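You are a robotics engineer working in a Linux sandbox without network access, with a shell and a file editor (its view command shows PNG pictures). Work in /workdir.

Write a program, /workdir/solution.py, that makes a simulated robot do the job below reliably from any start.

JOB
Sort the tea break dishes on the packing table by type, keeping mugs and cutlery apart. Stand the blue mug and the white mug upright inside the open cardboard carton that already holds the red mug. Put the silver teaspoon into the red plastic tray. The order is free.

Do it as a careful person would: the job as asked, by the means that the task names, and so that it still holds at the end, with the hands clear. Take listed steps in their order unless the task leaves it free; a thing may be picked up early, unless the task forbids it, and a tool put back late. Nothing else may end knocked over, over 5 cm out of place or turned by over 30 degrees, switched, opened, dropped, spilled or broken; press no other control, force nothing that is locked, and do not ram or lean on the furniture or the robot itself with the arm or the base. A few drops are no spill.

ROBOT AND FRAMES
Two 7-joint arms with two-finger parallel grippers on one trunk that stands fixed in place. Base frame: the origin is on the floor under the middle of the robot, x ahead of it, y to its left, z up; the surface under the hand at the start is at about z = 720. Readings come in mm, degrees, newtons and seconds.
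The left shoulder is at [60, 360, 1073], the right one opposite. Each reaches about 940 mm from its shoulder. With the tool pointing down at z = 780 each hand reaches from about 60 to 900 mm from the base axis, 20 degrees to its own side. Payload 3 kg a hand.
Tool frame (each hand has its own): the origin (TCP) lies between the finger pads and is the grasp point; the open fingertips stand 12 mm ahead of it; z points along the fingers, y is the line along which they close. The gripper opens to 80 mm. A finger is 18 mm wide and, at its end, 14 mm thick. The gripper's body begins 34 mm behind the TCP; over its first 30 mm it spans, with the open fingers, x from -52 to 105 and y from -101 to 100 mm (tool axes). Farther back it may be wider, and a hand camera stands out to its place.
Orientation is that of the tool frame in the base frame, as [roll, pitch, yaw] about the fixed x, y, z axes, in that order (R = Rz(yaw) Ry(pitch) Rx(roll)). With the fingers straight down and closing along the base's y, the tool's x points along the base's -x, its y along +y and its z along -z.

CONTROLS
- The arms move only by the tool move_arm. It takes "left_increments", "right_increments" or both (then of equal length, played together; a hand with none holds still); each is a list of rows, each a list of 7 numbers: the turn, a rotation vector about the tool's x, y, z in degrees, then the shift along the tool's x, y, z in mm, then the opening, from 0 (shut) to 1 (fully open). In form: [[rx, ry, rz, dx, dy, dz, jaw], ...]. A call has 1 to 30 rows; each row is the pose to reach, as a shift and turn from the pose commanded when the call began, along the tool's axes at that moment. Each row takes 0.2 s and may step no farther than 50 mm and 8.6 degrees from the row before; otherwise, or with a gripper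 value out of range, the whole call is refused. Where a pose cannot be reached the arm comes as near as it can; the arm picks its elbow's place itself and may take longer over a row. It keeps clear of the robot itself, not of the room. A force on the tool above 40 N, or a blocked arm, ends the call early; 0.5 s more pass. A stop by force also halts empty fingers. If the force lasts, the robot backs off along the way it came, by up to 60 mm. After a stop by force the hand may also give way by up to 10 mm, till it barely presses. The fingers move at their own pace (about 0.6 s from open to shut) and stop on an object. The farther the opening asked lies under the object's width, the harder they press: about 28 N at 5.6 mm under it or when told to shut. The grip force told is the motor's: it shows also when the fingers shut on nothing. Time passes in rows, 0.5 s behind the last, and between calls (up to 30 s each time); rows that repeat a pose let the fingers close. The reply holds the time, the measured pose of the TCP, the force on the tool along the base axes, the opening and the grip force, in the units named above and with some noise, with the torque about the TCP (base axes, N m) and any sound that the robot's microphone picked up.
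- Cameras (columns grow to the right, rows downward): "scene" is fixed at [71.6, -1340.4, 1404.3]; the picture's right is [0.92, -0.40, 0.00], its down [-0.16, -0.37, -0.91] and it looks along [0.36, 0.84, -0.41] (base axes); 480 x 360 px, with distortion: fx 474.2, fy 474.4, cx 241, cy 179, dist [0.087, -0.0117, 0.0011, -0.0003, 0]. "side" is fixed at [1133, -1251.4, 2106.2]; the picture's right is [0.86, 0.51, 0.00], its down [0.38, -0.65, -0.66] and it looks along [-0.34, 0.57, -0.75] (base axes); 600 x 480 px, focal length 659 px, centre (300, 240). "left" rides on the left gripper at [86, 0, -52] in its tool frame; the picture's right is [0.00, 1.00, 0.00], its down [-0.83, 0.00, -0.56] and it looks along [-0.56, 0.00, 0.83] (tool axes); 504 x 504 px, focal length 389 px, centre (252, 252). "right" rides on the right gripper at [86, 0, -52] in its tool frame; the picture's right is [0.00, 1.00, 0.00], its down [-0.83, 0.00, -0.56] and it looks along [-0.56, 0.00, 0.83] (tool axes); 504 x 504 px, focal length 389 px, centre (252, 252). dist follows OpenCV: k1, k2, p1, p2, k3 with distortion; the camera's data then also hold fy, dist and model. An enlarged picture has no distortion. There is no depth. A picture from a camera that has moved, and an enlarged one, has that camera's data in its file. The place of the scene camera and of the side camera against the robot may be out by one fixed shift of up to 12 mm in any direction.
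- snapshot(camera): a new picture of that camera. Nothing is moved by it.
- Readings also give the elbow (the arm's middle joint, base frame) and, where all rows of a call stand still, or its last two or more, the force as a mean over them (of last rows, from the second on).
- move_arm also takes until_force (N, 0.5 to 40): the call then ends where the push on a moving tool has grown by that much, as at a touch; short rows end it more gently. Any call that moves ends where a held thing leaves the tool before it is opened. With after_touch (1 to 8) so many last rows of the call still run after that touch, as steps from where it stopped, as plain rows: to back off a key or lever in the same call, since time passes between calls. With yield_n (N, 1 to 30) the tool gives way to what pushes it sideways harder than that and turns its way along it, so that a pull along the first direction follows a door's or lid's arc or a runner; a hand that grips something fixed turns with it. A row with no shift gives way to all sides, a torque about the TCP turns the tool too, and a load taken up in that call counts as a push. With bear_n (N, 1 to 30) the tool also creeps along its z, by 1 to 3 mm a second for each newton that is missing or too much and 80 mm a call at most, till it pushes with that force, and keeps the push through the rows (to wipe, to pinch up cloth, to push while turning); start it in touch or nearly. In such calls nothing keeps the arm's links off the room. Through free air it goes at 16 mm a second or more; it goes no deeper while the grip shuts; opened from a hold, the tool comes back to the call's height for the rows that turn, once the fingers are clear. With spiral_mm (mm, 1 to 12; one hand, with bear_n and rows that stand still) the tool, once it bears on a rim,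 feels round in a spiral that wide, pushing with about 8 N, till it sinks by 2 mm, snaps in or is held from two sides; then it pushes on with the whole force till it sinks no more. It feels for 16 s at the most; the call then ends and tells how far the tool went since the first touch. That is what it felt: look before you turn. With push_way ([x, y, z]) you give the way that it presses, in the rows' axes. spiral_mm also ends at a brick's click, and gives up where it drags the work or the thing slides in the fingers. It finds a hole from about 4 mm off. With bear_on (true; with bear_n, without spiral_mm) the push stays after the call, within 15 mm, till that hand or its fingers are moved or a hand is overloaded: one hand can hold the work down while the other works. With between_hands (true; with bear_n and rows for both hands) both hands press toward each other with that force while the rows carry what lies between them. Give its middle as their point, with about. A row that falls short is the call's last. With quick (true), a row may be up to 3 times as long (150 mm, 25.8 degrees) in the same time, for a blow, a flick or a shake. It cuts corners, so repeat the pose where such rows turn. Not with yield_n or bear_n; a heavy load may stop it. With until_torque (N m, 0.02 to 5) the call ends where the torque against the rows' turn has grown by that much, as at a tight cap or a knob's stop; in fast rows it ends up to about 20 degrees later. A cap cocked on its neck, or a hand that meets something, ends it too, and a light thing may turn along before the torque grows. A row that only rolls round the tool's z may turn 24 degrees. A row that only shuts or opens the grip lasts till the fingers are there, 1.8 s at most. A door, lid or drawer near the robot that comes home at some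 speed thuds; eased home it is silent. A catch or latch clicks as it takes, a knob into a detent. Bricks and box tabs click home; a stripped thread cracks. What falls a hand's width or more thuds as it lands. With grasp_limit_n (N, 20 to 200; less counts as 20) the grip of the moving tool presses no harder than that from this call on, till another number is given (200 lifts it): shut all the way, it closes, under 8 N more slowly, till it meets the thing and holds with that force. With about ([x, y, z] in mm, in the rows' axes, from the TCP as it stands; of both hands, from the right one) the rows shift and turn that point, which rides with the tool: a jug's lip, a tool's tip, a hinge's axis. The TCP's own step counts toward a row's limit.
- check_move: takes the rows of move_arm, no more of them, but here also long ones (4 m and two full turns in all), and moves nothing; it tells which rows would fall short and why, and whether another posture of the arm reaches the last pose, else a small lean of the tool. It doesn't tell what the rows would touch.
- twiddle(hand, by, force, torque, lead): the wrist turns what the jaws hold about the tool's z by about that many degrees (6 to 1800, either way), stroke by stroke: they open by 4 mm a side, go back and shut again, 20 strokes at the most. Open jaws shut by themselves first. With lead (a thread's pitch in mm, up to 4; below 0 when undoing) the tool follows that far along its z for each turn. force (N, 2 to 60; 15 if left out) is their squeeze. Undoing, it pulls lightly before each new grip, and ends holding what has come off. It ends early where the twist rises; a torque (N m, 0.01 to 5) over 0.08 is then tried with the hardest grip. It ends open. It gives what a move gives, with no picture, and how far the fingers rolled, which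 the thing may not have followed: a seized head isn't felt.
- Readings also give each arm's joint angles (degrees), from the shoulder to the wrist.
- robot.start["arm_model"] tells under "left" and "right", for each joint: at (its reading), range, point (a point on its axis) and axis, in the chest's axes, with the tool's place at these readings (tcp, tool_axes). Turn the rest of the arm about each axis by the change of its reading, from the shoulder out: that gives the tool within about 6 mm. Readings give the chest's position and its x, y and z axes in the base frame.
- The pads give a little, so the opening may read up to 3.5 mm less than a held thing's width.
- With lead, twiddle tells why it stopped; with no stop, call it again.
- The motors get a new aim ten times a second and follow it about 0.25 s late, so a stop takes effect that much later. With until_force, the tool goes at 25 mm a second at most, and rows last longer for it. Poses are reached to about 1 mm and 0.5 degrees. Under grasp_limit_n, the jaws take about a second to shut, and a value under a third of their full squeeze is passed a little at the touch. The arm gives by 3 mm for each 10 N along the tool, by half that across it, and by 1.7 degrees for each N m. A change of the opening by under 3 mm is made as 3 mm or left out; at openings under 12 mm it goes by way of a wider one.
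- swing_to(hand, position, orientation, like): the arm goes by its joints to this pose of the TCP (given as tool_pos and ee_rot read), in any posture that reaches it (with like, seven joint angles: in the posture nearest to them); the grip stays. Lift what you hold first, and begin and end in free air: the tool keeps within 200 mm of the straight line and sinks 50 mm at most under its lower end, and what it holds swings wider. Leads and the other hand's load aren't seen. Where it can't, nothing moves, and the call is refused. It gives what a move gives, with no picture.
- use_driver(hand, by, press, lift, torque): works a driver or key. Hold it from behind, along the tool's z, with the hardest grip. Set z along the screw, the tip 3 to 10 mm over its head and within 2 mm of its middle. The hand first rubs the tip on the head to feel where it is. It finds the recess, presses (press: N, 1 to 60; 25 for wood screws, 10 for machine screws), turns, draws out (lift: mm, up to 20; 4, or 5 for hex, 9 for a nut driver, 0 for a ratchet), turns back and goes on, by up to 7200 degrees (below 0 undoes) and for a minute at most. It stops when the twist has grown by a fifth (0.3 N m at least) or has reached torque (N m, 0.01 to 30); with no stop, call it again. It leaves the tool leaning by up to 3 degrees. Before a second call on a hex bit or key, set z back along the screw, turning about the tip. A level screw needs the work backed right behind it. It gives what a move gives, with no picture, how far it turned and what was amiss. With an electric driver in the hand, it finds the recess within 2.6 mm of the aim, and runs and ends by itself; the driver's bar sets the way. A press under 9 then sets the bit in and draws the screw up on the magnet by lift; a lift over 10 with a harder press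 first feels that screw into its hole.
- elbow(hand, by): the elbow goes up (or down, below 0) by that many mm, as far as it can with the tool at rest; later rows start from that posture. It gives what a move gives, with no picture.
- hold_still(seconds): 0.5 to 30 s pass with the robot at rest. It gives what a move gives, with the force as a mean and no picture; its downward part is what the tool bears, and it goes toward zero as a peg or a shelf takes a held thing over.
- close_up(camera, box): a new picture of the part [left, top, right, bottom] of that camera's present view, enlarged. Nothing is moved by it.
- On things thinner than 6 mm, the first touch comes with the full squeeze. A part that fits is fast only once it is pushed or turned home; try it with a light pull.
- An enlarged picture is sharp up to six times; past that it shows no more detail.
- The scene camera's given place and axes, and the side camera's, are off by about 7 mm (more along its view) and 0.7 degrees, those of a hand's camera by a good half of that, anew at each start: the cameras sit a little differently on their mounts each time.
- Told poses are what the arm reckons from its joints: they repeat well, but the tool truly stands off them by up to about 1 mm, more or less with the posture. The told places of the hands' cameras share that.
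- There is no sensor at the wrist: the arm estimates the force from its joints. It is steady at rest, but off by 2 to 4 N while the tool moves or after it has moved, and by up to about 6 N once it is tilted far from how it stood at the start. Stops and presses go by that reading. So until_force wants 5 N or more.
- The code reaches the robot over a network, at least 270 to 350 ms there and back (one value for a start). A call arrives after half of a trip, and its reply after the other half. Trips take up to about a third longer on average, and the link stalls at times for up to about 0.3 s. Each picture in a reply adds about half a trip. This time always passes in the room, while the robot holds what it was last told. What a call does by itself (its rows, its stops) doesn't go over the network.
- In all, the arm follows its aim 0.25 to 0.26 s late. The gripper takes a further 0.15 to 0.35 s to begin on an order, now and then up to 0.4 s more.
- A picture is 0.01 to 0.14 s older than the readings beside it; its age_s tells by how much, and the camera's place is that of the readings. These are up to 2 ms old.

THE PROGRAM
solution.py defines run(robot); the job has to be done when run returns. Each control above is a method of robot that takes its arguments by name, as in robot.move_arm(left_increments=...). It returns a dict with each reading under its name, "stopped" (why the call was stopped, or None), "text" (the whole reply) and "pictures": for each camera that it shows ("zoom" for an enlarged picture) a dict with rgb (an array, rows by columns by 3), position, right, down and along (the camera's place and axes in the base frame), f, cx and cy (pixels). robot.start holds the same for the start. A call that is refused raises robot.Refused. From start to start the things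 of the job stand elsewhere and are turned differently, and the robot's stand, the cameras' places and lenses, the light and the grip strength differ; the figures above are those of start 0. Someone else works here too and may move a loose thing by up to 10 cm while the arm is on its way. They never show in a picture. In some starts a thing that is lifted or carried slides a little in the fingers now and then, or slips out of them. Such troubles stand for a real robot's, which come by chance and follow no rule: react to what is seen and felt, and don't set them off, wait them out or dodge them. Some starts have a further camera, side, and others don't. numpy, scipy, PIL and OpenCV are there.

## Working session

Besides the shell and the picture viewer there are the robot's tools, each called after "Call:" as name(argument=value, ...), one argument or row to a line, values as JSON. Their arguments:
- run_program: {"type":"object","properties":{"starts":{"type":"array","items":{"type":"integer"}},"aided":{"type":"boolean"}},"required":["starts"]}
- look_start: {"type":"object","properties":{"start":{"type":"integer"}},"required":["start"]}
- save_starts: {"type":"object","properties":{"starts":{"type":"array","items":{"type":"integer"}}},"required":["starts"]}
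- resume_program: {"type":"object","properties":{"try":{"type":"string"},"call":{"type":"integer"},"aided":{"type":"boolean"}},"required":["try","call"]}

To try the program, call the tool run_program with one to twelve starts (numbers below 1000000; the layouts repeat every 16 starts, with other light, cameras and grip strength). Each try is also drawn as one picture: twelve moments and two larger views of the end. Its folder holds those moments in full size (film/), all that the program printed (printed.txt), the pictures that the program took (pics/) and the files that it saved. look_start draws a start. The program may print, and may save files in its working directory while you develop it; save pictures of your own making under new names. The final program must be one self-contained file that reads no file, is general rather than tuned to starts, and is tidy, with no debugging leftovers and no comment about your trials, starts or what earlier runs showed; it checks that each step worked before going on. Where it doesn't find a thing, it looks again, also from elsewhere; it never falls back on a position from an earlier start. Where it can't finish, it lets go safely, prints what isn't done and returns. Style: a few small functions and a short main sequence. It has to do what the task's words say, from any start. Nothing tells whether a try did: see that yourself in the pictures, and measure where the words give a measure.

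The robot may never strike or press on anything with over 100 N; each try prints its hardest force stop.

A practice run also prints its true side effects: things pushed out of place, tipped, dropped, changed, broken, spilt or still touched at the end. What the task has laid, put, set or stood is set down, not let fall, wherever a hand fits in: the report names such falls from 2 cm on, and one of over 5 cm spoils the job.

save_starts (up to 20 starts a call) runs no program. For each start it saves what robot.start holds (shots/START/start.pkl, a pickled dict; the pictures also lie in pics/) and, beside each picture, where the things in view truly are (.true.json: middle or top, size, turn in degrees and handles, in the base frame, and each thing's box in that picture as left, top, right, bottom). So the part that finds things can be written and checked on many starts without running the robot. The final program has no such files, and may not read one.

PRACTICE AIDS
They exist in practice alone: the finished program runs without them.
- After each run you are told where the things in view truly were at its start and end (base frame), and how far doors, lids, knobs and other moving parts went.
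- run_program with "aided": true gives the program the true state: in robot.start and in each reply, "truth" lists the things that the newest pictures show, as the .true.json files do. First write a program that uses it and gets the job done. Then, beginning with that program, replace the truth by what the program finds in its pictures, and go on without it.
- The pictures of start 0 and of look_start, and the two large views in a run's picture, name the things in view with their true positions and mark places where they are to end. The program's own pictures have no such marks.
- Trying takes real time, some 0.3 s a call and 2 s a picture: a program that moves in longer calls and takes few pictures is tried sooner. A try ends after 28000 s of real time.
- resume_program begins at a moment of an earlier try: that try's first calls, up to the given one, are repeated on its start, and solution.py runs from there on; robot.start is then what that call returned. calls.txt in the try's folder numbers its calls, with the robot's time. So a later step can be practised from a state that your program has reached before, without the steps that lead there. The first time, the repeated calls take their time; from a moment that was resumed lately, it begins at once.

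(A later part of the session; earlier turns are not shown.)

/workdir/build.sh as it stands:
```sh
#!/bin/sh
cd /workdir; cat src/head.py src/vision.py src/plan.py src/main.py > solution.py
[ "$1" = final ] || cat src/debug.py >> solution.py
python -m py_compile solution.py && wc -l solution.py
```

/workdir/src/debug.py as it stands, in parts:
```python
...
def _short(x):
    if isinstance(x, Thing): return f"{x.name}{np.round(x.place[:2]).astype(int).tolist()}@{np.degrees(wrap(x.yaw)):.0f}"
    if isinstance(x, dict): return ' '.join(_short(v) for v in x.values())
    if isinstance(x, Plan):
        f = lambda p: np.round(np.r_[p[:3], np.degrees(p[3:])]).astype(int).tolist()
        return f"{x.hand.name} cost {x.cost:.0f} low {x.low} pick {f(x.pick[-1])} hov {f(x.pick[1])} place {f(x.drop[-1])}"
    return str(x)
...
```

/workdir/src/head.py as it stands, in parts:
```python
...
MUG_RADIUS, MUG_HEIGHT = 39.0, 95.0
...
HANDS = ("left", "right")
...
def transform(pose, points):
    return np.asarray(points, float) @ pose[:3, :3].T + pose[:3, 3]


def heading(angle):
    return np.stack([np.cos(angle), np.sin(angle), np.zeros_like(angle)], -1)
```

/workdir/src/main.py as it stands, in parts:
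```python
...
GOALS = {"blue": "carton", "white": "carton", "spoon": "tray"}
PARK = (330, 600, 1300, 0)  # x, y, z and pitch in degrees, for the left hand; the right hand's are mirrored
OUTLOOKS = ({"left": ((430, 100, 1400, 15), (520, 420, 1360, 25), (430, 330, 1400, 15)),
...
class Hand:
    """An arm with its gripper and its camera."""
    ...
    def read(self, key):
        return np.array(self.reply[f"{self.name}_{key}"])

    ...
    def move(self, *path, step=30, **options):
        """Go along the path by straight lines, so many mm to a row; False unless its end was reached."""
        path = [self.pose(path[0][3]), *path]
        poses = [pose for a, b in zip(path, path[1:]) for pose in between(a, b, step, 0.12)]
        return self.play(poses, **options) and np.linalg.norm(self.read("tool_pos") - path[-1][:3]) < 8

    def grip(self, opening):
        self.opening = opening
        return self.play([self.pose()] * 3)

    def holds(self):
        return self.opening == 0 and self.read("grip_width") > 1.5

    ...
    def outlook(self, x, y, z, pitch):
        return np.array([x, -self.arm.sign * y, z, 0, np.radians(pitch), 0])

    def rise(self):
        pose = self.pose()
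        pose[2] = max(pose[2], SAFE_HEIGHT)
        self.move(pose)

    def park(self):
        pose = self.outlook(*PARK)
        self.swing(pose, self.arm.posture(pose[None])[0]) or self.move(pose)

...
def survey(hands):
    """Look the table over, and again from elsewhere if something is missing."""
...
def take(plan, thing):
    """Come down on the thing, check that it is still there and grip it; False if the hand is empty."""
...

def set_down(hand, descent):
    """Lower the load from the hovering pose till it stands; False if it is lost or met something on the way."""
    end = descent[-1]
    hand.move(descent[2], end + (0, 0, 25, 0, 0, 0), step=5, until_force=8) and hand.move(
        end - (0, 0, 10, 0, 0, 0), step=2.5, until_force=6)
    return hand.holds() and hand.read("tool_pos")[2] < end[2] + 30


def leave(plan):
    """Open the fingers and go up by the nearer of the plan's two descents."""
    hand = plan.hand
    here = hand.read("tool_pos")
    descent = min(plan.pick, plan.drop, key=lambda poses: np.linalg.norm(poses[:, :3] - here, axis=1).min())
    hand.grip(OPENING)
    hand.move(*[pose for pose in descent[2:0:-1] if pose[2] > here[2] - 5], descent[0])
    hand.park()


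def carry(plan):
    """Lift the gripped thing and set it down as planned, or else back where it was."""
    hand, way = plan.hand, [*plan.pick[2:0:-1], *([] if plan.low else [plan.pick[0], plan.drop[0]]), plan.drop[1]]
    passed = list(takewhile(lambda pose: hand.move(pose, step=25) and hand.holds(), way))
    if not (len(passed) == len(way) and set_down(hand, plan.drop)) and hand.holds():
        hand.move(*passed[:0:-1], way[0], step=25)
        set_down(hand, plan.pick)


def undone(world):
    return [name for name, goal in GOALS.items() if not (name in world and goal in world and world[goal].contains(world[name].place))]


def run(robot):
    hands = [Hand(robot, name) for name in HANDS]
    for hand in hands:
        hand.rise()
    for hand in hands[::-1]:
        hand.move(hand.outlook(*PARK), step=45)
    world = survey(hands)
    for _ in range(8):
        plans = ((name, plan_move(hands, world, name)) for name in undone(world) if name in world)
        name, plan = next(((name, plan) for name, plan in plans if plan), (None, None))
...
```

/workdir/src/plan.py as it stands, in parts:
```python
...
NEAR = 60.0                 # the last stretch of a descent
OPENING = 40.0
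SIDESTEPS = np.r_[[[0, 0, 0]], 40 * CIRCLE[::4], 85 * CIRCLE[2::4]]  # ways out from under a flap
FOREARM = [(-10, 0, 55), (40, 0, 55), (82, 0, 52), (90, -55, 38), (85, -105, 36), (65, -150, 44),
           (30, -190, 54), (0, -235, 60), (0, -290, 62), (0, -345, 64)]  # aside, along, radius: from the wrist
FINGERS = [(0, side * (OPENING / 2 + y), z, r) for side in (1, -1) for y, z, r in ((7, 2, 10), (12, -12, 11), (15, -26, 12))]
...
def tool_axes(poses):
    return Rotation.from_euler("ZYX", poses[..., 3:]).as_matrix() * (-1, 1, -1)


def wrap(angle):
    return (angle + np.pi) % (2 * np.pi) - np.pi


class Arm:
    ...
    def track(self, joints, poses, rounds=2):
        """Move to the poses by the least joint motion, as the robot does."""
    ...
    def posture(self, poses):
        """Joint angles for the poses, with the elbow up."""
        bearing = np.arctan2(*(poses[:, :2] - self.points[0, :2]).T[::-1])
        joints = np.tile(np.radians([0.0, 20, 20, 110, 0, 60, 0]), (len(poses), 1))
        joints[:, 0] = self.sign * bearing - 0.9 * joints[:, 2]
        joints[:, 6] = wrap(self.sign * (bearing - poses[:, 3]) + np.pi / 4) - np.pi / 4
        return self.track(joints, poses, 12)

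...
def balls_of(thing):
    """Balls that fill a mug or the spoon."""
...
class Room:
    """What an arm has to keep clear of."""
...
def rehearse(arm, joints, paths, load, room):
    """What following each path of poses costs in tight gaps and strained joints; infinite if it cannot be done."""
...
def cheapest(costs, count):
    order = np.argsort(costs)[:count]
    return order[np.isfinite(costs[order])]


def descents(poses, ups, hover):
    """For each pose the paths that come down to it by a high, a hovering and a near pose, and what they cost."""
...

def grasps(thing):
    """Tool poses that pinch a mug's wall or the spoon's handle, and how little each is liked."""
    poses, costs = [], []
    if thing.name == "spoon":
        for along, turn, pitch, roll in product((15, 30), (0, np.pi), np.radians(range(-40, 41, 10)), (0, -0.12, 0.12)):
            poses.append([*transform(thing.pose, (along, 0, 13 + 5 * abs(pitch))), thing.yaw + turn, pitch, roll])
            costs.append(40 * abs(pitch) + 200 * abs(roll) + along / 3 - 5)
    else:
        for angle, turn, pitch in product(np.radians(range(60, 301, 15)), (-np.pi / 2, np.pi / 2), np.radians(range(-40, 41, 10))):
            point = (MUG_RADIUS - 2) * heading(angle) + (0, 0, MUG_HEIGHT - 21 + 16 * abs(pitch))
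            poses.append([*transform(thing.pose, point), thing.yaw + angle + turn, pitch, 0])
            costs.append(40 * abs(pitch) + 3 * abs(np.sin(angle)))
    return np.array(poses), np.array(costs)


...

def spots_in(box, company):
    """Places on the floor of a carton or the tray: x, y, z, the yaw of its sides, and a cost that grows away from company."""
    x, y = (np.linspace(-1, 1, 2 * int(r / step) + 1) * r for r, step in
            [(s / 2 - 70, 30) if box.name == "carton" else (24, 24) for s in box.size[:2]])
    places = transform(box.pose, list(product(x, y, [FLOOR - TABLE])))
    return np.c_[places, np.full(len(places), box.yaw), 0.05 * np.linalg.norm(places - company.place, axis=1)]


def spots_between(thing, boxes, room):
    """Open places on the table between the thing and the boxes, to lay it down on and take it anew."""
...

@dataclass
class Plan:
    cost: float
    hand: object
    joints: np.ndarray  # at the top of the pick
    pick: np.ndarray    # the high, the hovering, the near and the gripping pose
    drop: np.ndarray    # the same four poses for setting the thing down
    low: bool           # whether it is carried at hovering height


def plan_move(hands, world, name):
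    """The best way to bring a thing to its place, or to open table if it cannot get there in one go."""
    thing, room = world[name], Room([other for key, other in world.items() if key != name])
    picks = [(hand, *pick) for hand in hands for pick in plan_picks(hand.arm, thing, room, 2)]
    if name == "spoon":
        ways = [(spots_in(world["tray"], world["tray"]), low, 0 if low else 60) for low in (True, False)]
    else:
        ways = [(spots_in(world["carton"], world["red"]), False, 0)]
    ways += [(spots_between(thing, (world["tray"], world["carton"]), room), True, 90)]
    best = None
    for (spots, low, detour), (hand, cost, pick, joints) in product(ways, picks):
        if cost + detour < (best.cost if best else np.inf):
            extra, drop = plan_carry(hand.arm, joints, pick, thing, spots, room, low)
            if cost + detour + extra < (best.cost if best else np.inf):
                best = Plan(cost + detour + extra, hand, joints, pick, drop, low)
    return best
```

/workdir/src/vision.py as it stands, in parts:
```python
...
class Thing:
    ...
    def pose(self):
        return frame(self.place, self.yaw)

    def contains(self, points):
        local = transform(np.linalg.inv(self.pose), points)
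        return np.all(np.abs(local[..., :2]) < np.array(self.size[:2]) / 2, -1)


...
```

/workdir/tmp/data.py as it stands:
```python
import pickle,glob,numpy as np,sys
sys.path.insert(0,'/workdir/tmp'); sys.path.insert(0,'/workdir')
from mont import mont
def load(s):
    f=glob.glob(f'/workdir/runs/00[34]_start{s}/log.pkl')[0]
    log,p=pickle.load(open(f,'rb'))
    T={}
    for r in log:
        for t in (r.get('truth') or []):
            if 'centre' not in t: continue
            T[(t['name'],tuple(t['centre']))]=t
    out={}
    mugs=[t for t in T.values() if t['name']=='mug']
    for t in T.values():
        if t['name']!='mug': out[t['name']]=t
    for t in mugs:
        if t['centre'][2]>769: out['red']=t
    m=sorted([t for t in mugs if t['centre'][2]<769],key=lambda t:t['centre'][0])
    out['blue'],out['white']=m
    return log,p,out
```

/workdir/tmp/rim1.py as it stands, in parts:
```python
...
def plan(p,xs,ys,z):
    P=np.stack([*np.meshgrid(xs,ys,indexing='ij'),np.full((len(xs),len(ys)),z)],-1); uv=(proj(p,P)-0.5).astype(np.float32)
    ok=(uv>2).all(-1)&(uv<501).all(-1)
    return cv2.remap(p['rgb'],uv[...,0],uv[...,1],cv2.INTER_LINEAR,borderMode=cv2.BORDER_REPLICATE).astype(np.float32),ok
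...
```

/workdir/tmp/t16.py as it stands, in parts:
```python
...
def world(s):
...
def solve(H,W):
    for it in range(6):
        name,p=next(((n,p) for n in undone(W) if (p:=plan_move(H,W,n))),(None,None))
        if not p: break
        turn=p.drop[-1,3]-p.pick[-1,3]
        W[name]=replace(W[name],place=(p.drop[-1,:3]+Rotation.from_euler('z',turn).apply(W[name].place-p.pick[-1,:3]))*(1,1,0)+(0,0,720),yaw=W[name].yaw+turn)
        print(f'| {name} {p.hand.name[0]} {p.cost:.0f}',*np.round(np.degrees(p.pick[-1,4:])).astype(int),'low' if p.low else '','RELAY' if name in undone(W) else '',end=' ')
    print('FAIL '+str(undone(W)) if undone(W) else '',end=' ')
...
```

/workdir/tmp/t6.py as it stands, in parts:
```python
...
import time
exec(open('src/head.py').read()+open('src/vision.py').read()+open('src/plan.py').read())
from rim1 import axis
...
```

```bash
cd /workdir; python - <<'EOF'
s=open('src/plan.py').read()
a=s.index("def grasps")
s=s[:a]+'''def grasps(thing, tilts):
    """Tool poses that pinch a mug's wall or the spoon's handle at these tilts, and how little each is liked."""
    poses, costs = [], []
    if thing.name == "spoon":
        for along, turn, pitch, roll in product((15, 30), (0, np.pi), tilts, (0, -0.12, 0.12)):
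            poses.append([*transform(thing.pose, (along, 0, 13 + 5 * abs(pitch))), thing.yaw + turn, pitch, roll])
            costs.append(40 * abs(pitch) + 200 * abs(roll) + along / 3 - 5)
    else:
        for angle, turn, pitch in product(np.radians(range(60, 301, 15)), (-np.pi / 2, np.pi / 2), tilts):
            point = (MUG_RADIUS - 2) * heading(angle) + (0, 0, MUG_HEIGHT - 29 + 27 * abs(pitch))
            poses.append([*transform(thing.pose, point), thing.yaw + angle + turn, pitch, 0])
            costs.append(60 * abs(pitch) + 3 * abs(np.sin(angle)))
    return np.array(poses), np.array(costs)


def in_tool(balls, poses):
    """The balls as they lie in the frame of each tool pose."""
    return np.dstack([(balls[:, :3] - poses[:, None, :3]) @ tool_axes(poses), np.tile(balls[:, 3], (len(poses), 1))])


def plan_picks(arm, thing, room, tilts):
    """The two cheapest ways to pick the thing up: cost, descent, and the posture at its top."""
    poses, dislike = grasps(thing, tilts)
    balls = balls_of(thing) - (0, 0, 0, 6)
    keep = cheapest(dislike + rehearse(arm, arm.posture(poses), poses[:, None], in_tool(balls, poses), room), 20)
    if not len(keep):
        return []
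    paths, costs = descents(poses[keep], -tool_axes(poses[keep])[:, :, 2], 110)
    joints = arm.posture(paths[:, 0])
    costs += dislike[keep, None] + rehearse(arm, joints, paths, in_tool(balls, paths[:, -1]), room).reshape(costs.shape)
    best = [i * costs.shape[1] + costs[i].argmin() for i in cheapest(costs.min(1), 2)]
    return [(costs.flat[i], paths[i], joints[i]) for i in best]


def ways_across(pick, drops, style):
    """The poses that a load passes between the pick and each drop: over the flaps, over the tray's wall or just off the table."""
    picks = np.broadcast_to(pick, drops.shape)
    if style == "skim":
        return np.stack([picks[:, 3], drops[:, 3]], 1) + (0, 0, 20, 0, 0, 0)
    top = 0 if style == "high" else 1
    return np.concatenate([picks[:, top:3][:, ::-1], drops[:, top:3]], 1)


def plan_carry(arm, joints, pick, thing, spots, room, style):
    """The cheapest way to one of the spots for the picked thing: cost, the poses on the way, and the descent there."""
    grasp = pick[-1]
    turns = wrap((spots[:, 3:4] + np.radians(range(0, 360, 15))).ravel() - grasp[3])
    spots, poses = np.repeat(spots, 24, 0), np.tile(grasp, (len(turns), 1))
    poses[:, :3] = spots[:, :3] + Rotation.from_euler("z", turns[:, None]).apply(grasp[:3] - thing.place)
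    poses[:, 3] += turns
    load, dislike = in_tool(balls_of(thing), grasp[None]), spots[:, 4] + np.abs(turns)
    keep = cheapest(dislike + rehearse(arm, arm.posture(poses), poses[:, None], load, room), 16)
    if not len(keep):
        return np.inf, None, None
    drops, costs = descents(poses[keep], (0, 0, 1), 200 if style == "high" else 105)
    ways = ways_across(pick, drops, style)
    whole = np.concatenate([ways[:, 2:], drops[:, 3:]] if style == "high" else [ways, drops[:, ::-1]], 1)
    joints = np.tile(arm.track(joints[None], whole[:1, 0], 10), (len(whole), 1))
    costs += dislike[keep, None] + rehearse(arm, joints, whole, load, room).reshape(costs.shape)
    return costs.min(), ways[costs.argmin()], drops[costs.argmin()]


'''+s[s.index("def spots_in"):s.index("@dataclass\nclass Plan")]+'''@dataclass
class Plan:
    cost: float
    hand: object
    joints: np.ndarray  # at the top of the pick
    pick: np.ndarray    # the high, the hovering, the near and the gripping pose
    way: np.ndarray     # the poses that the load is carried through
    drop: np.ndarray    # like pick, for setting it down


def plan_move(hands, world, name):
    """The best way to bring a thing to its place, or to open table if it cannot get there in one go."""
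    thing, room = world[name], Room([other for key, other in world.items() if key != name])
    options = [(spots_between(thing, (world["tray"], world["carton"]), room), "skim", ANY_TILT, 70)]
    if name == "spoon":
        spots = spots_in(world["tray"], world["tray"])
        options = [(spots, "low", ANY_TILT, 0), (spots, "high", ANY_TILT, 60)] + options
    else:
        options = [(spots_in(world["carton"], world["red"]), "high", SLIGHT_TILT, 0)] + options
    best = Plan(np.inf, *[None] * 5)
    for (spots, style, tilts, detour), hand in product(options, hands):
        for cost, pick, joints in plan_picks(hand.arm, thing, room, tilts) if detour < best.cost else []:
            if detour + cost < best.cost:
                extra, way, drop = plan_carry(hand.arm, joints, pick, thing, spots, room, style)
                best = min(best, Plan(detour + cost + extra, hand, joints, pick, way, drop), key=lambda plan: plan.cost)
    return best if best.hand else None
'''
s=s.replace("OPENING = 40.0\n","OPENING = 40.0\nANY_TILT = np.radians(range(-40, 41, 10))\nSLIGHT_TILT = ANY_TILT[3:6]  # these let the fingers deep enough into a mug to carry it high\n")
open('src/plan.py','w').write(s)
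s=open('tmp/t16.py').read()
s=s.replace("'low' if p.low else ''","{2:'skim',4:'low',6:''}[len(p.way)]")
open('tmp/t16.py','w').write(s)
s=open('src/debug.py').read()
s=s.replace("low {x.low}","way {len(x.way)}")
open('src/debug.py','w').write(s)
EOF
export OMP_NUM_THREADS=1 OPENBLAS_NUM_THREADS=1; (python tmp/t16.py 0 1 2 3 4 5 6 7 > tmp/o0.txt 2>&1 &  python tmp/t16.py 8 9 10 11 12 13 14 15 > tmp/o1.txt 2>&1; wait); cat tmp/o0.txt tmp/o1.txt
```

```text
0 | blue l 11 0 0   | white r 49 0 0   | spoon r 147 -20 0 low   10
1 | blue l 14 0 0   | white l 57 0 0   | spoon r 108 -20 0 low   11
2 | blue l 10 0 0   | white r 106 10 0   | spoon r 51 10 0 low   9
3 | blue l 14 0 0   | white r 152 40 0 skim RELAY | white r 70 0 0   | spoon r 52 0 0 low   13
4 | blue l 12 0 0   | white r 78 0 0 skim RELAY | white l 38 0 0   | spoon r 110 -20 0 low   19
5 | blue r 47 -10 0   | white l 46 0 0   | spoon l 96 10 0 skim RELAY | spoon r 57 20 0 low   18
6 | blue l 12 0 0   | white l 43 0 0   | spoon r 98 -20 0 low   13
7 | blue l 12 0 0   | white r 51 0 0   | spoon r 188 20 0 low   12
8 | blue l 27 10 0   | white l 52 0 0   | spoon r 117 -20 0 low   13
9 | blue l 9 0 0   | white l 39 10 0   | spoon r 98 -20 0 low   13
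10 | blue l 19 0 0   | white r 89 -10 0   | spoon r 118 -10 0 low   12
11 | blue l 19 0 0   | white r 123 -40 0 skim RELAY | white l 62 0 0   | spoon r 63 0 0 low   16
12 | blue l 13 0 0   | white r 73 0 0   | spoon r 140 10 0 low   15
13 | blue l 36 0 0   | white r 152 40 0 skim RELAY | white r 66 0 0   | spoon r 67 20 0 low   10
14 | blue l 12 0 0   | white r 137 -30 0 skim RELAY | white l 53 0 0   | spoon r 45 10 0 low   15
15 | blue l 13 0 0   | white r 107 10 0 skim RELAY | white l 51 0 0   | spoon r 78 20 0 low   20
```

```bash
cd /workdir; python - <<'EOF'
s=open('src/plan.py').read()
s=s.replace('''    return np.concatenate([picks[:, top:3][:, ::-1], drops[:, top:3]], 1)''','''    return np.concatenate([picks[:, top:3][:, ::-1], drops[:, top:2]], 1)''')
s=s.replace('''    whole = np.concatenate([ways[:, 2:], drops[:, 3:]] if style == "high" else [ways, drops[:, ::-1]], 1)
    joints = np.tile(arm.track(joints[None], whole[:1, 0], 10), (len(whole), 1))
''','''    whole = np.concatenate([ways[:, (ways.shape[1] - 1) // 2:], drops[:, :1:-1], drops[:, 1::-1]], 1)
    joints = np.tile(arm.track(joints[None], whole[:1, 0], 10), (len(whole), 1))
''')
s=s.replace("drops[:, :1:-1], drops[:, 1::-1]], 1)","drops[:, ::-1]], 1)")
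s=s.replace('''def plan_picks(arm, thing, room, tilts):
    """The two cheapest ways to pick the thing up: cost, descent, and the posture at its top."""
    poses, dislike = grasps(thing, tilts)
''','''def plan_picks(arm, thing, room, tilts, failed):
    """The two cheapest ways to pick the thing up, shunning failed grips: cost, descent, and the posture at its top."""
    poses, dislike = grasps(thing, tilts)
    for pose in failed:
        dislike += 100 * (np.linalg.norm(np.c_[poses[:, :3] - pose[:3], 100 * wrap(poses[:, 3:] - pose[3:])], axis=1) < 30)
''')
s=s.replace("def plan_move(hands, world, name):","def plan_move(hands, world, name, failed):")
s=s.replace("plan_picks(hand.arm, thing, room, tilts) if","plan_picks(hand.arm, thing, room, tilts, failed) if")
open('src/plan.py','w').write(s)
s=open('tmp/t16.py').read()
s=s.replace("{2:'skim',4:'low',6:''}","{2:'skim',3:'low',5:''}").replace("plan_move(H,W,n)","plan_move(H,W,n,[])")
open('tmp/t16.py','w').write(s)

s=open('src/main.py').read()
a=s.index("def set_down")
s=s[:a]+'''def set_down(hand, descent):
    """Lower the load till it stands; False if it is lost or met something on the way."""
    near, end = descent[2:]
    if hand.pose()[2] < near[2] or hand.move(near, step=5, until_force=8):
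        hand.move(end - (0, 0, 10, 0, 0, 0), step=2.5, until_force=6)
    return hand.holds() and hand.pose()[2] < end[2] + 45


def carry(plan):
    """Take the gripped thing along its way and set it down; if that fails, put it back and return False."""
    hand = plan.hand
    passed = list(takewhile(lambda pose: hand.move(pose, step=25) and hand.holds(), plan.way))
    if len(passed) == len(plan.way) and set_down(hand, plan.drop):
        return True
    if hand.holds():
        hand.move(*passed[:0:-1], plan.way[0], step=25)
        set_down(hand, plan.pick)
    return False


def leave(plan):
    """Open the fingers and go up by the nearer of the plan's two descents."""
    hand, here = plan.hand, plan.hand.pose()[:3]
    descent = min(plan.pick, plan.drop, key=lambda poses: np.linalg.norm(poses[:, :3] - here, axis=1).min())
    hand.grip(OPENING)
    hand.move(*[pose for pose in descent[2:0:-1] if pose[2] > here[2] - 5], descent[0])
    hand.park()


def undone(world):
    return [name for name, goal in GOALS.items()
            if not (name in world and goal in world and world[goal].contains(world[name].place))]


def next_move(hands, world, failed):
    """A thing that is not yet in its place and a plan for it; None if there is none."""
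    for name in undone(world):
        if {name, *GOALS.values()} <= set(world) and (plan := plan_move(hands, world, name, failed)):
            return world[name], plan
    return None


def run(robot):
    hands, failed = [Hand(robot, name) for name in HANDS], []
    for hand in hands:
        hand.rise()
    for hand in hands[::-1]:
        hand.move(hand.outlook(*PARK), step=45)
    world = survey(hands)
    for _ in range(MOST_MOVES):
        if not (move := next_move(hands, world, failed)):
            break
        thing, plan = move
        if not (take(plan, thing) and carry(plan)):
            failed.append(plan.pick[-1])
        leave(plan)
        world = survey(hands)
    print("Not done:", undone(world))
'''
s=s.replace('PARK = (330','MOST_MOVES = 12\nPARK = (330')
open('src/main.py','w').write(s)
EOF
export OMP_NUM_THREADS=1 OPENBLAS_NUM_THREADS=1; (python tmp/t16.py 0 1 2 3 4 5 6 7 > tmp/o0.txt 2>&1 &  python tmp/t16.py 8 9 10 11 12 13 14 15 > tmp/o1.txt 2>&1; wait); cat tmp/o0.txt tmp/o1.txt; ./build.sh
```

```text
0 | blue l 11 0 0   | white l 52 0 0   | spoon r 134 -20 0 low   13
1 | blue l 14 0 0   | white l 57 0 0   | spoon r 108 -20 0 low   14
2 | blue l 10 0 0   | white r 109 10 0   | spoon r 51 10 0 low   13
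3 | blue l 14 0 0   | white r 152 40 0 skim RELAY | white r 70 0 0   | spoon r 51 0 0 low   17
4 | blue l 12 0 0   | white r 78 0 0 skim RELAY | white l 38 0 0   | spoon r 107 -20 0 low   22
5 | blue r 47 -10 0   | white l 47 0 0   | spoon l 96 10 0 skim RELAY | spoon r 57 20 0 low   19
6 | blue l 12 0 0   | white l 43 0 0   | spoon r 97 -20 0 low   12
7 | blue l 12 0 0   | white r 51 0 0   | spoon r 182 20 0 low   13
8 | blue l 27 10 0   | white l 52 0 0   | spoon r 118 -20 0 low   16
9 | blue l 9 0 0   | white l 39 10 0   | spoon r 96 -20 0 low   15
10 | blue l 19 0 0   | white r 89 -10 0   | spoon r 136 -10 0 skim RELAY | spoon r 54 10 0 low   20
11 | blue l 19 0 0   | white r 123 -40 0 skim RELAY | white l 62 0 0   | spoon r 63 0 0 low   21
12 | blue l 13 0 0   | white r 73 0 0   | spoon r 140 10 0    16
13 | blue l 36 0 0   | white r 152 40 0 skim RELAY | white r 66 0 0   | spoon r 66 20 0 low   10
14 | blue l 12 0 0   | white r 137 -30 0 skim RELAY | white l 53 0 0   | spoon r 45 10 0 low   15
15 | blue l 13 0 0   | white r 107 10 0 skim RELAY | white l 51 0 0   | spoon r 79 20 0 low   21
841 solution.py
```

```bash
cd /workdir; python - <<'EOF'
s=open('src/plan.py').read()
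s=s.replace('''options = [(spots, "low", ANY_TILT, 0), (spots, "high", ANY_TILT, 60)] + options''','''options = [(spots, "low", ANY_TILT, 0), *options, (spots, "high", ANY_TILT, 150)]''')
s=s.replace('''options = [(spots_in(world["carton"], world["red"]), "high", SLIGHT_TILT, 0)] + options''','''options = [(spots_in(world["carton"], world["red"]), "high", SLIGHT_TILT, 0), *options]''')
open('src/plan.py','w').write(s)
EOF
export OMP_NUM_THREADS=1 OPENBLAS_NUM_THREADS=1; (python tmp/t16.py 0 7  > tmp/o0.txt 2>&1 &  python tmp/t16.py 12 10 > tmp/o1.txt 2>&1; wait); cat tmp/o0.txt tmp/o1.txt; ./build.sh
```

```text
0 | blue l 11 0 0   | white l 52 0 0   | spoon r 134 -20 0 low   11
7 | blue l 12 0 0   | white r 51 0 0   | spoon r 182 20 0 low   12
12 | blue l 13 0 0   | white r 73 0 0   | spoon r 148 10 0 low   12
10 | blue l 19 0 0   | white r 89 -10 0   | spoon r 136 -10 0 skim RELAY | spoon r 54 10 0 low   14
841 solution.py
```

Call:
run_program(
  starts=[4,5,9,12,13,14],
)

```text
start 4: the program crashed; ended at 367 s after 148 calls; force stops 0; side effects: teaspoon was let fall 2 cm into its place; picture: runs/011_start4/film.png
truly, at the start (base frame, mm): mug middle [362.0, -108.0, 767.0], turned 1.0 degrees; open carton top [520.0, 440.0, 724.0], turned -98.0 degrees; mug middle [470.0, 30.0, 767.0], turned -159.0 degrees; teaspoon middle [300.0, 130.0, 727.0], turned -90.0 degrees; reject tray top [540.0, -464.0, 724.0], turned 34.0 degrees; wide carton second end flap middle [483.0, 178.0, 941.0], turned to 135.3 degrees (shut 0.0, open 120.0); wide carton first long flap middle [333.0, 466.0, 957.0], turned to 120.1 degrees (shut 0.0, open 120.0); shallow carton first long flap middle [730.0, -221.0, 897.0], turned to 160.6 degrees (shut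 0.0, open 120.0); wide carton middle [520.0, 440.0, 805.0], turned -98.0 degrees; wide carton second long flap middle [741.0, 409.0, 904.0], turned to 170.7 degrees (shut 0.0, open 120.0); reject tray middle [540.0, -464.0, 755.0], turned 34.0 degrees; mug middle [586.0, 534.0, 771.0], turned -90.0 degrees
truly, at the end (base frame, mm): mug middle [512.0, 454.0, 771.0], turned 112.0 degrees; open carton top [520.0, 440.0, 724.0], turned -98.0 degrees; mug middle [513.0, 325.0, 771.0], turned -54.0 degrees; teaspoon middle [302.0, 134.0, 727.0], turned -90.0 degrees; reject tray top [540.0, -464.0, 724.0], turned 34.0 degrees; wide carton first long flap middle [333.0, 466.0, 957.0], turned to 120.2 degrees (shut 0.0, open 120.0); wide carton first end flap middle [557.0, 701.0, 941.0], turned to 135.3 degrees (shut 0.0, open 120.0)
truly, parts that move: wide carton second end flap turns from 0 (shut) to 120 (open) degrees: 135.3 at the start, 135.3 to 135.3 on the way, 135.3 at the end; wide carton first long flap turns from 0 (shut) to 120 (open) degrees: 120.1 at the start, 120.1 to 120.2 on the way, 120.2 at the end; shallow carton first long flap turns from 0 (shut) to 120 (open) degrees: 160.6 at the start, 160.6 to 160.6 on the way, 160.6 at the end; wide carton second long flap turns from 0 (shut) to 120 (open) degrees: 170.7 at the start, 170.7 to 170.8 on the way, 170.8 at the end; wide carton first end flap turns from 0 (shut) to 120 (open) degrees: 135.3 at the start, 135.3 to 135.3 on the way, 135.3 at the end
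Traceback (most recent call last):
  File "solution.py", line 840, in run
    try: _run(_Spy(robot))
         ~~~~^^^^^^^^^^^^^
  File "solution.py", line 796, in run
    leave(plan)
    ~~~~~^^^^^^
  File "solution.py", line 767, in leave
    hand.park()
    ~~~~~~~~~^^
  File "solution.py", line 682, in park
    self.swing(pose, self.arm.posture(pose[None])[0]) or self.move(pose)
                                                         ~~~~~~~~~^^^^^^
  File "solution.py", line 653, in move
    return self.play(poses, **options) and np.linalg.norm(self.read("tool_pos") - path[-1][:3]) < 8
           ~~~~~~~~~^^^^^^^^^^^^^^^^^^
  File "solution.py", line 644, in play
    self.reply = self.robot.move_arm(**{self.name + "_increments": rows.tolist()}, **options)
                 ~~~~~~~~~~~~~~~~~~~^^^^^^^^^^^^^^^^^^^^^^^^^^^^^^^^^^^^^^^^^^^^^^^^^^^^^^^^^
  File "solution.py", line 829, in call
    try: r = getattr(s.r, name)(**k)
             ~~~~~~~~~~~~~~~~~~^^^^^
Refused: row 1 steps farther than a row can; nothing moved

start 5: the program ran to its end; ended at 702 s after 295 calls; force stops 0; side effects: none; picture: runs/011_start5/film.png
truly, at the start (base frame, mm): mug middle [407.0, -37.0, 767.0], turned 96.0 degrees; open carton top [520.0, 292.0, 724.0], turned -98.0 degrees; mug middle [515.0, -230.0, 767.0], turned 134.0 degrees; teaspoon middle [310.0, -110.0, 727.0], turned 94.0 degrees; reject tray top [359.0, -475.0, 724.0], turned -1.0 degrees; wide carton second end flap middle [483.0, 31.0, 941.0], turned to 135.3 degrees (shut 0.0, open 120.0); wide carton first long flap middle [333.0, 318.0, 957.0], turned to 120.1 degrees (shut 0.0, open 120.0); shallow carton first long flap middle [730.0, -369.0, 897.0], turned to 160.6 degrees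 (shut 0.0, open 120.0); reject tray middle [359.0, -475.0, 755.0], turned -1.0 degrees; wide carton middle [520.0, 292.0, 805.0], turned -98.0 degrees; wide carton second long flap middle [741.0, 261.0, 904.0], turned to 170.7 degrees (shut 0.0, open 120.0)
truly, at the end (base frame, mm): mug middle [548.0, 204.0, 771.0], turned 65.0 degrees; open carton top [520.0, 292.0, 724.0], turned -98.0 degrees; mug middle [491.0, 315.0, 771.0], turned 58.0 degrees; teaspoon middle [357.0, -472.0, 731.0], turned -137.0 degrees; reject tray top [359.0, -475.0, 724.0], turned -1.0 degrees; wide carton first end flap middle [557.0, 553.0, 941.0], turned to 135.3 degrees (shut 0.0, open 120.0); wide carton first long flap middle [333.0, 318.0, 957.0], turned to 120.2 degrees (shut 0.0, open 120.0)
truly, parts that move: wide carton second end flap turns from 0 (shut) to 120 (open) degrees: 135.3 at the start, 135.3 to 135.3 on the way, 135.3 at the end; wide carton first long flap turns from 0 (shut) to 120 (open) degrees: 120.1 at the start, 120.1 to 120.2 on the way, 120.2 at the end; shallow carton first long flap turns from 0 (shut) to 120 (open) degrees: 160.6 at the start, 160.6 to 160.6 on the way, 160.6 at the end; wide carton second long flap turns from 0 (shut) to 120 (open) degrees: 170.7 at the start, 170.7 to 170.8 on the way, 170.8 at the end; wide carton first end flap turns from 0 (shut) to 120 (open) degrees: 135.3 at the start, 135.3 to 135.3 on the way, 135.3 at the end
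Not done: []

start 9: the program ran to its end; ended at 773 s after 311 calls; force stops 0; side effects: teaspoon was let fall 4 cm into its place; picture: runs/011_start9/film.png
truly, at the start (base frame, mm): mug middle [384.0, 8.0, 767.0], turned 109.0 degrees; open carton top [570.0, 481.0, 724.0], turned -98.0 degrees; mug middle [538.0, 41.0, 767.0], turned -114.0 degrees; teaspoon middle [350.0, 171.0, 727.0], turned -90.0 degrees; reject tray top [548.0, -452.0, 724.0], turned -34.0 degrees; wide carton second end flap middle [533.0, 220.0, 941.0], turned to 135.3 degrees (shut 0.0, open 120.0); wide carton first long flap middle [383.0, 507.0, 957.0], turned to 120.1 degrees (shut 0.0, open 120.0); shallow carton first long flap middle [780.0, -180.0, 897.0], turned to 160.6 degrees (shut 0.0, open 120.0); wide carton middle [570.0, 481.0, 805.0], turned -98.0 degrees; wide carton second long flap middle [791.0, 450.0, 904.0], turned to 170.7 degrees (shut 0.0, open 120.0); reject tray middle [548.0, -452.0, 755.0], turned -34.0 degrees; mug middle [636.0, 575.0, 771.0], turned -90.0 degrees
truly, at the end (base frame, mm): mug middle [563.0, 491.0, 771.0], turned 113.0 degrees; open carton top [570.0, 481.0, 724.0], turned -98.0 degrees; mug middle [531.0, 370.0, 771.0], turned -42.0 degrees; teaspoon middle [350.0, 179.0, 727.0], turned -93.0 degrees; reject tray top [548.0, -452.0, 724.0], turned -34.0 degrees; wide carton first long flap middle [383.0, 507.0, 957.0], turned to 120.2 degrees (shut 0.0, open 120.0)
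truly, parts that move: wide carton second end flap turns from 0 (shut) to 120 (open) degrees: 135.3 at the start, 135.3 to 135.3 on the way, 135.3 at the end; wide carton first long flap turns from 0 (shut) to 120 (open) degrees: 120.1 at the start, 120.1 to 120.2 on the way, 120.2 at the end; shallow carton first long flap turns from 0 (shut) to 120 (open) degrees: 160.6 at the start, 160.6 to 160.6 on the way, 160.6 at the end; wide carton second long flap turns from 0 (shut) to 120 (open) degrees: 170.7 at the start, 170.7 to 170.8 on the way, 170.8 at the end; wide carton first end flap turns from 0 (shut) to 120 (open) degrees: 135.3 at the start, 135.3 to 135.3 on the way, 135.3 at the end
Not done: ['spoon']

start 12: the program ran to its end; ended at 317 s after 135 calls; force stops 0; side effects: none; picture: runs/011_start12/film.png
truly, at the start (base frame, mm): mug middle [383.0, -269.0, 767.0], turned 120.0 degrees; open carton top [570.0, 212.0, 724.0], turned -98.0 degrees; mug middle [529.0, -323.0, 767.0], turned 107.0 degrees; teaspoon middle [357.0, -123.0, 727.0], turned -39.0 degrees; reject tray top [494.0, -522.0, 724.0], turned 81.0 degrees; wide carton second end flap middle [533.0, -49.0, 941.0], turned to 135.3 degrees (shut 0.0, open 120.0); wide carton first long flap middle [383.0, 238.0, 957.0], turned to 120.1 degrees (shut 0.0, open 120.0); reject tray middle [494.0, -522.0, 755.0], turned 81.0 degrees; shallow carton first long flap middle [780.0, -449.0, 897.0], turned to 160.6 degrees (shut 0.0, open 120.0); wide carton middle [570.0, 212.0, 805.0], turned -98.0 degrees
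truly, at the end (base frame, mm): mug middle [557.0, 223.0, 771.0], turned 141.0 degrees; open carton top [570.0, 212.0, 724.0], turned -98.0 degrees; mug middle [578.0, 99.0, 771.0], turned -154.0 degrees; teaspoon middle [474.0, -540.0, 731.0], turned -145.0 degrees; reject tray top [494.0, -522.0, 724.0], turned 81.0 degrees
truly, parts that move: wide carton second end flap turns from 0 (shut) to 120 (open) degrees: 135.3 at the start, 135.3 to 135.3 on the way, 135.3 at the end; wide carton first long flap turns from 0 (shut) to 120 (open) degrees: 120.1 at the start, 120.1 to 120.2 on the way, 120.2 at the end; shallow carton first long flap turns from 0 (shut) to 120 (open) degrees: 160.6 at the start, 160.6 to 160.6 on the way, 160.6 at the end; wide carton first end flap turns from 0 (shut) to 120 (open) degrees: 135.3 at the start, 135.3 to 135.3 on the way, 135.3 at the end; wide carton second long flap turns from 0 (shut) to 120 (open) degrees: 170.7 at the start, 170.7 to 170.8 on the way, 170.8 at the end
Not done: []

start 13: the program ran to its end; ended at 389 s after 162 calls; force stops 0; side effects: none; picture: runs/011_start13/film.png
truly, at the start (base frame, mm): mug middle [327.0, -315.0, 767.0], turned -90.0 degrees; open carton top [520.0, 142.0, 724.0], turned -98.0 degrees; mug middle [549.0, -191.0, 767.0], turned 7.0 degrees; teaspoon middle [431.0, -269.0, 727.0], turned 99.0 degrees; reject tray top [422.0, -545.0, 724.0], turned -154.0 degrees; wide carton second end flap middle [483.0, -119.0, 941.0], turned to 135.3 degrees (shut 0.0, open 120.0); reject tray middle [422.0, -545.0, 755.0], turned -154.0 degrees; wide carton first long flap middle [333.0, 168.0, 957.0], turned to 120.1 degrees (shut 0.0, open 120.0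); wide carton middle [520.0, 142.0, 805.0], turned -98.0 degrees; wide carton second long flap middle [741.0, 111.0, 904.0], turned to 170.7 degrees (shut 0.0, open 120.0); shallow carton first long flap middle [730.0, -519.0, 897.0], turned to 160.6 degrees (shut 0.0, open 120.0); mug middle [586.0, 236.0, 771.0], turned -90.0 degrees
truly, at the end (base frame, mm): mug middle [566.0, 94.0, 771.0], turned -34.0 degrees; open carton top [520.0, 142.0, 724.0], turned -98.0 degrees; mug middle [490.0, 234.0, 771.0], turned 98.0 degrees; teaspoon middle [431.0, -516.0, 731.0], turned 71.0 degrees; reject tray top [422.0, -545.0, 724.0], turned -154.0 degrees
truly, parts that move: wide carton second end flap turns from 0 (shut) to 120 (open) degrees: 135.3 at the start, 135.3 to 135.3 on the way, 135.3 at the end; wide carton first long flap turns from 0 (shut) to 120 (open) degrees: 120.1 at the start, 120.1 to 120.2 on the way, 120.2 at the end; wide carton second long flap turns from 0 (shut) to 120 (open) degrees: 170.7 at the start, 170.7 to 170.8 on the way, 170.8 at the end; shallow carton first long flap turns from 0 (shut) to 120 (open) degrees: 160.6 at the start, 160.6 to 160.6 on the way, 160.6 at the end; wide carton first end flap turns from 0 (shut) to 120 (open) degrees: 135.3 at the start, 135.3 to 135.3 on the way, 135.3 at the end
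Not done: []

start 14: the program ran to its end; ended at 399 s after 168 calls; force stops 0; side effects: none; picture: runs/011_start14/film.png
truly, at the start (base frame, mm): mug middle [415.0, -114.0, 767.0], turned 171.0 degrees; open carton top [727.0, 330.0, 724.0], turned -98.0 degrees; mug middle [642.0, 21.0, 767.0], turned -168.0 degrees; teaspoon middle [423.0, 46.0, 727.0], turned -27.0 degrees; reject tray top [515.0, -396.0, 724.0], turned -171.0 degrees; wide carton second end flap middle [690.0, 69.0, 941.0], turned to 135.3 degrees (shut 0.0, open 120.0); wide carton first long flap middle [540.0, 356.0, 957.0], turned to 120.1 degrees (shut 0.0, open 120.0); wide carton middle [727.0, 330.0, 805.0], turned -98.0 degrees; shallow carton first long flap middle [937.0, -331.0, 897.0], turned to 160.6 degrees (shut 0.0, open 120.0); wide carton second long flap middle [948.0, 299.0, 904.0], turned to 170.7 degrees (shut 0.0, open 120.0); reject tray middle [515.0, -396.0, 755.0], turned -171.0 degrees; mug middle [793.0, 424.0, 771.0], turned -90.0 degrees; wide carton first end flap middle [764.0, 591.0, 941.0], turned to 135.3 degrees (shut 0.0, open 120.0)
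truly, at the end (base frame, mm): mug middle [760.0, 241.0, 771.0], turned -67.0 degrees; open carton top [727.0, 330.0, 724.0], turned -98.0 degrees; mug middle [698.0, 351.0, 771.0], turned -78.0 degrees; teaspoon middle [511.0, -396.0, 731.0], turned -21.0 degrees; reject tray top [515.0, -396.0, 724.0], turned -171.0 degrees
truly, parts that move: wide carton second end flap turns from 0 (shut) to 120 (open) degrees: 135.3 at the start, 135.3 to 135.3 on the way, 135.3 at the end; wide carton first long flap turns from 0 (shut) to 120 (open) degrees: 120.1 at the start, 120.1 to 120.2 on the way, 120.2 at the end; shallow carton first long flap turns from 0 (shut) to 120 (open) degrees: 160.6 at the start, 160.6 to 160.6 on the way, 160.6 at the end; wide carton second long flap turns from 0 (shut) to 120 (open) degrees: 170.7 at the start, 170.7 to 170.8 on the way, 170.8 at the end; wide carton first end flap turns from 0 (shut) to 120 (open) degrees: 135.3 at the start, 135.3 to 135.3 on the way, 135.3 at the end
Not done: []
```

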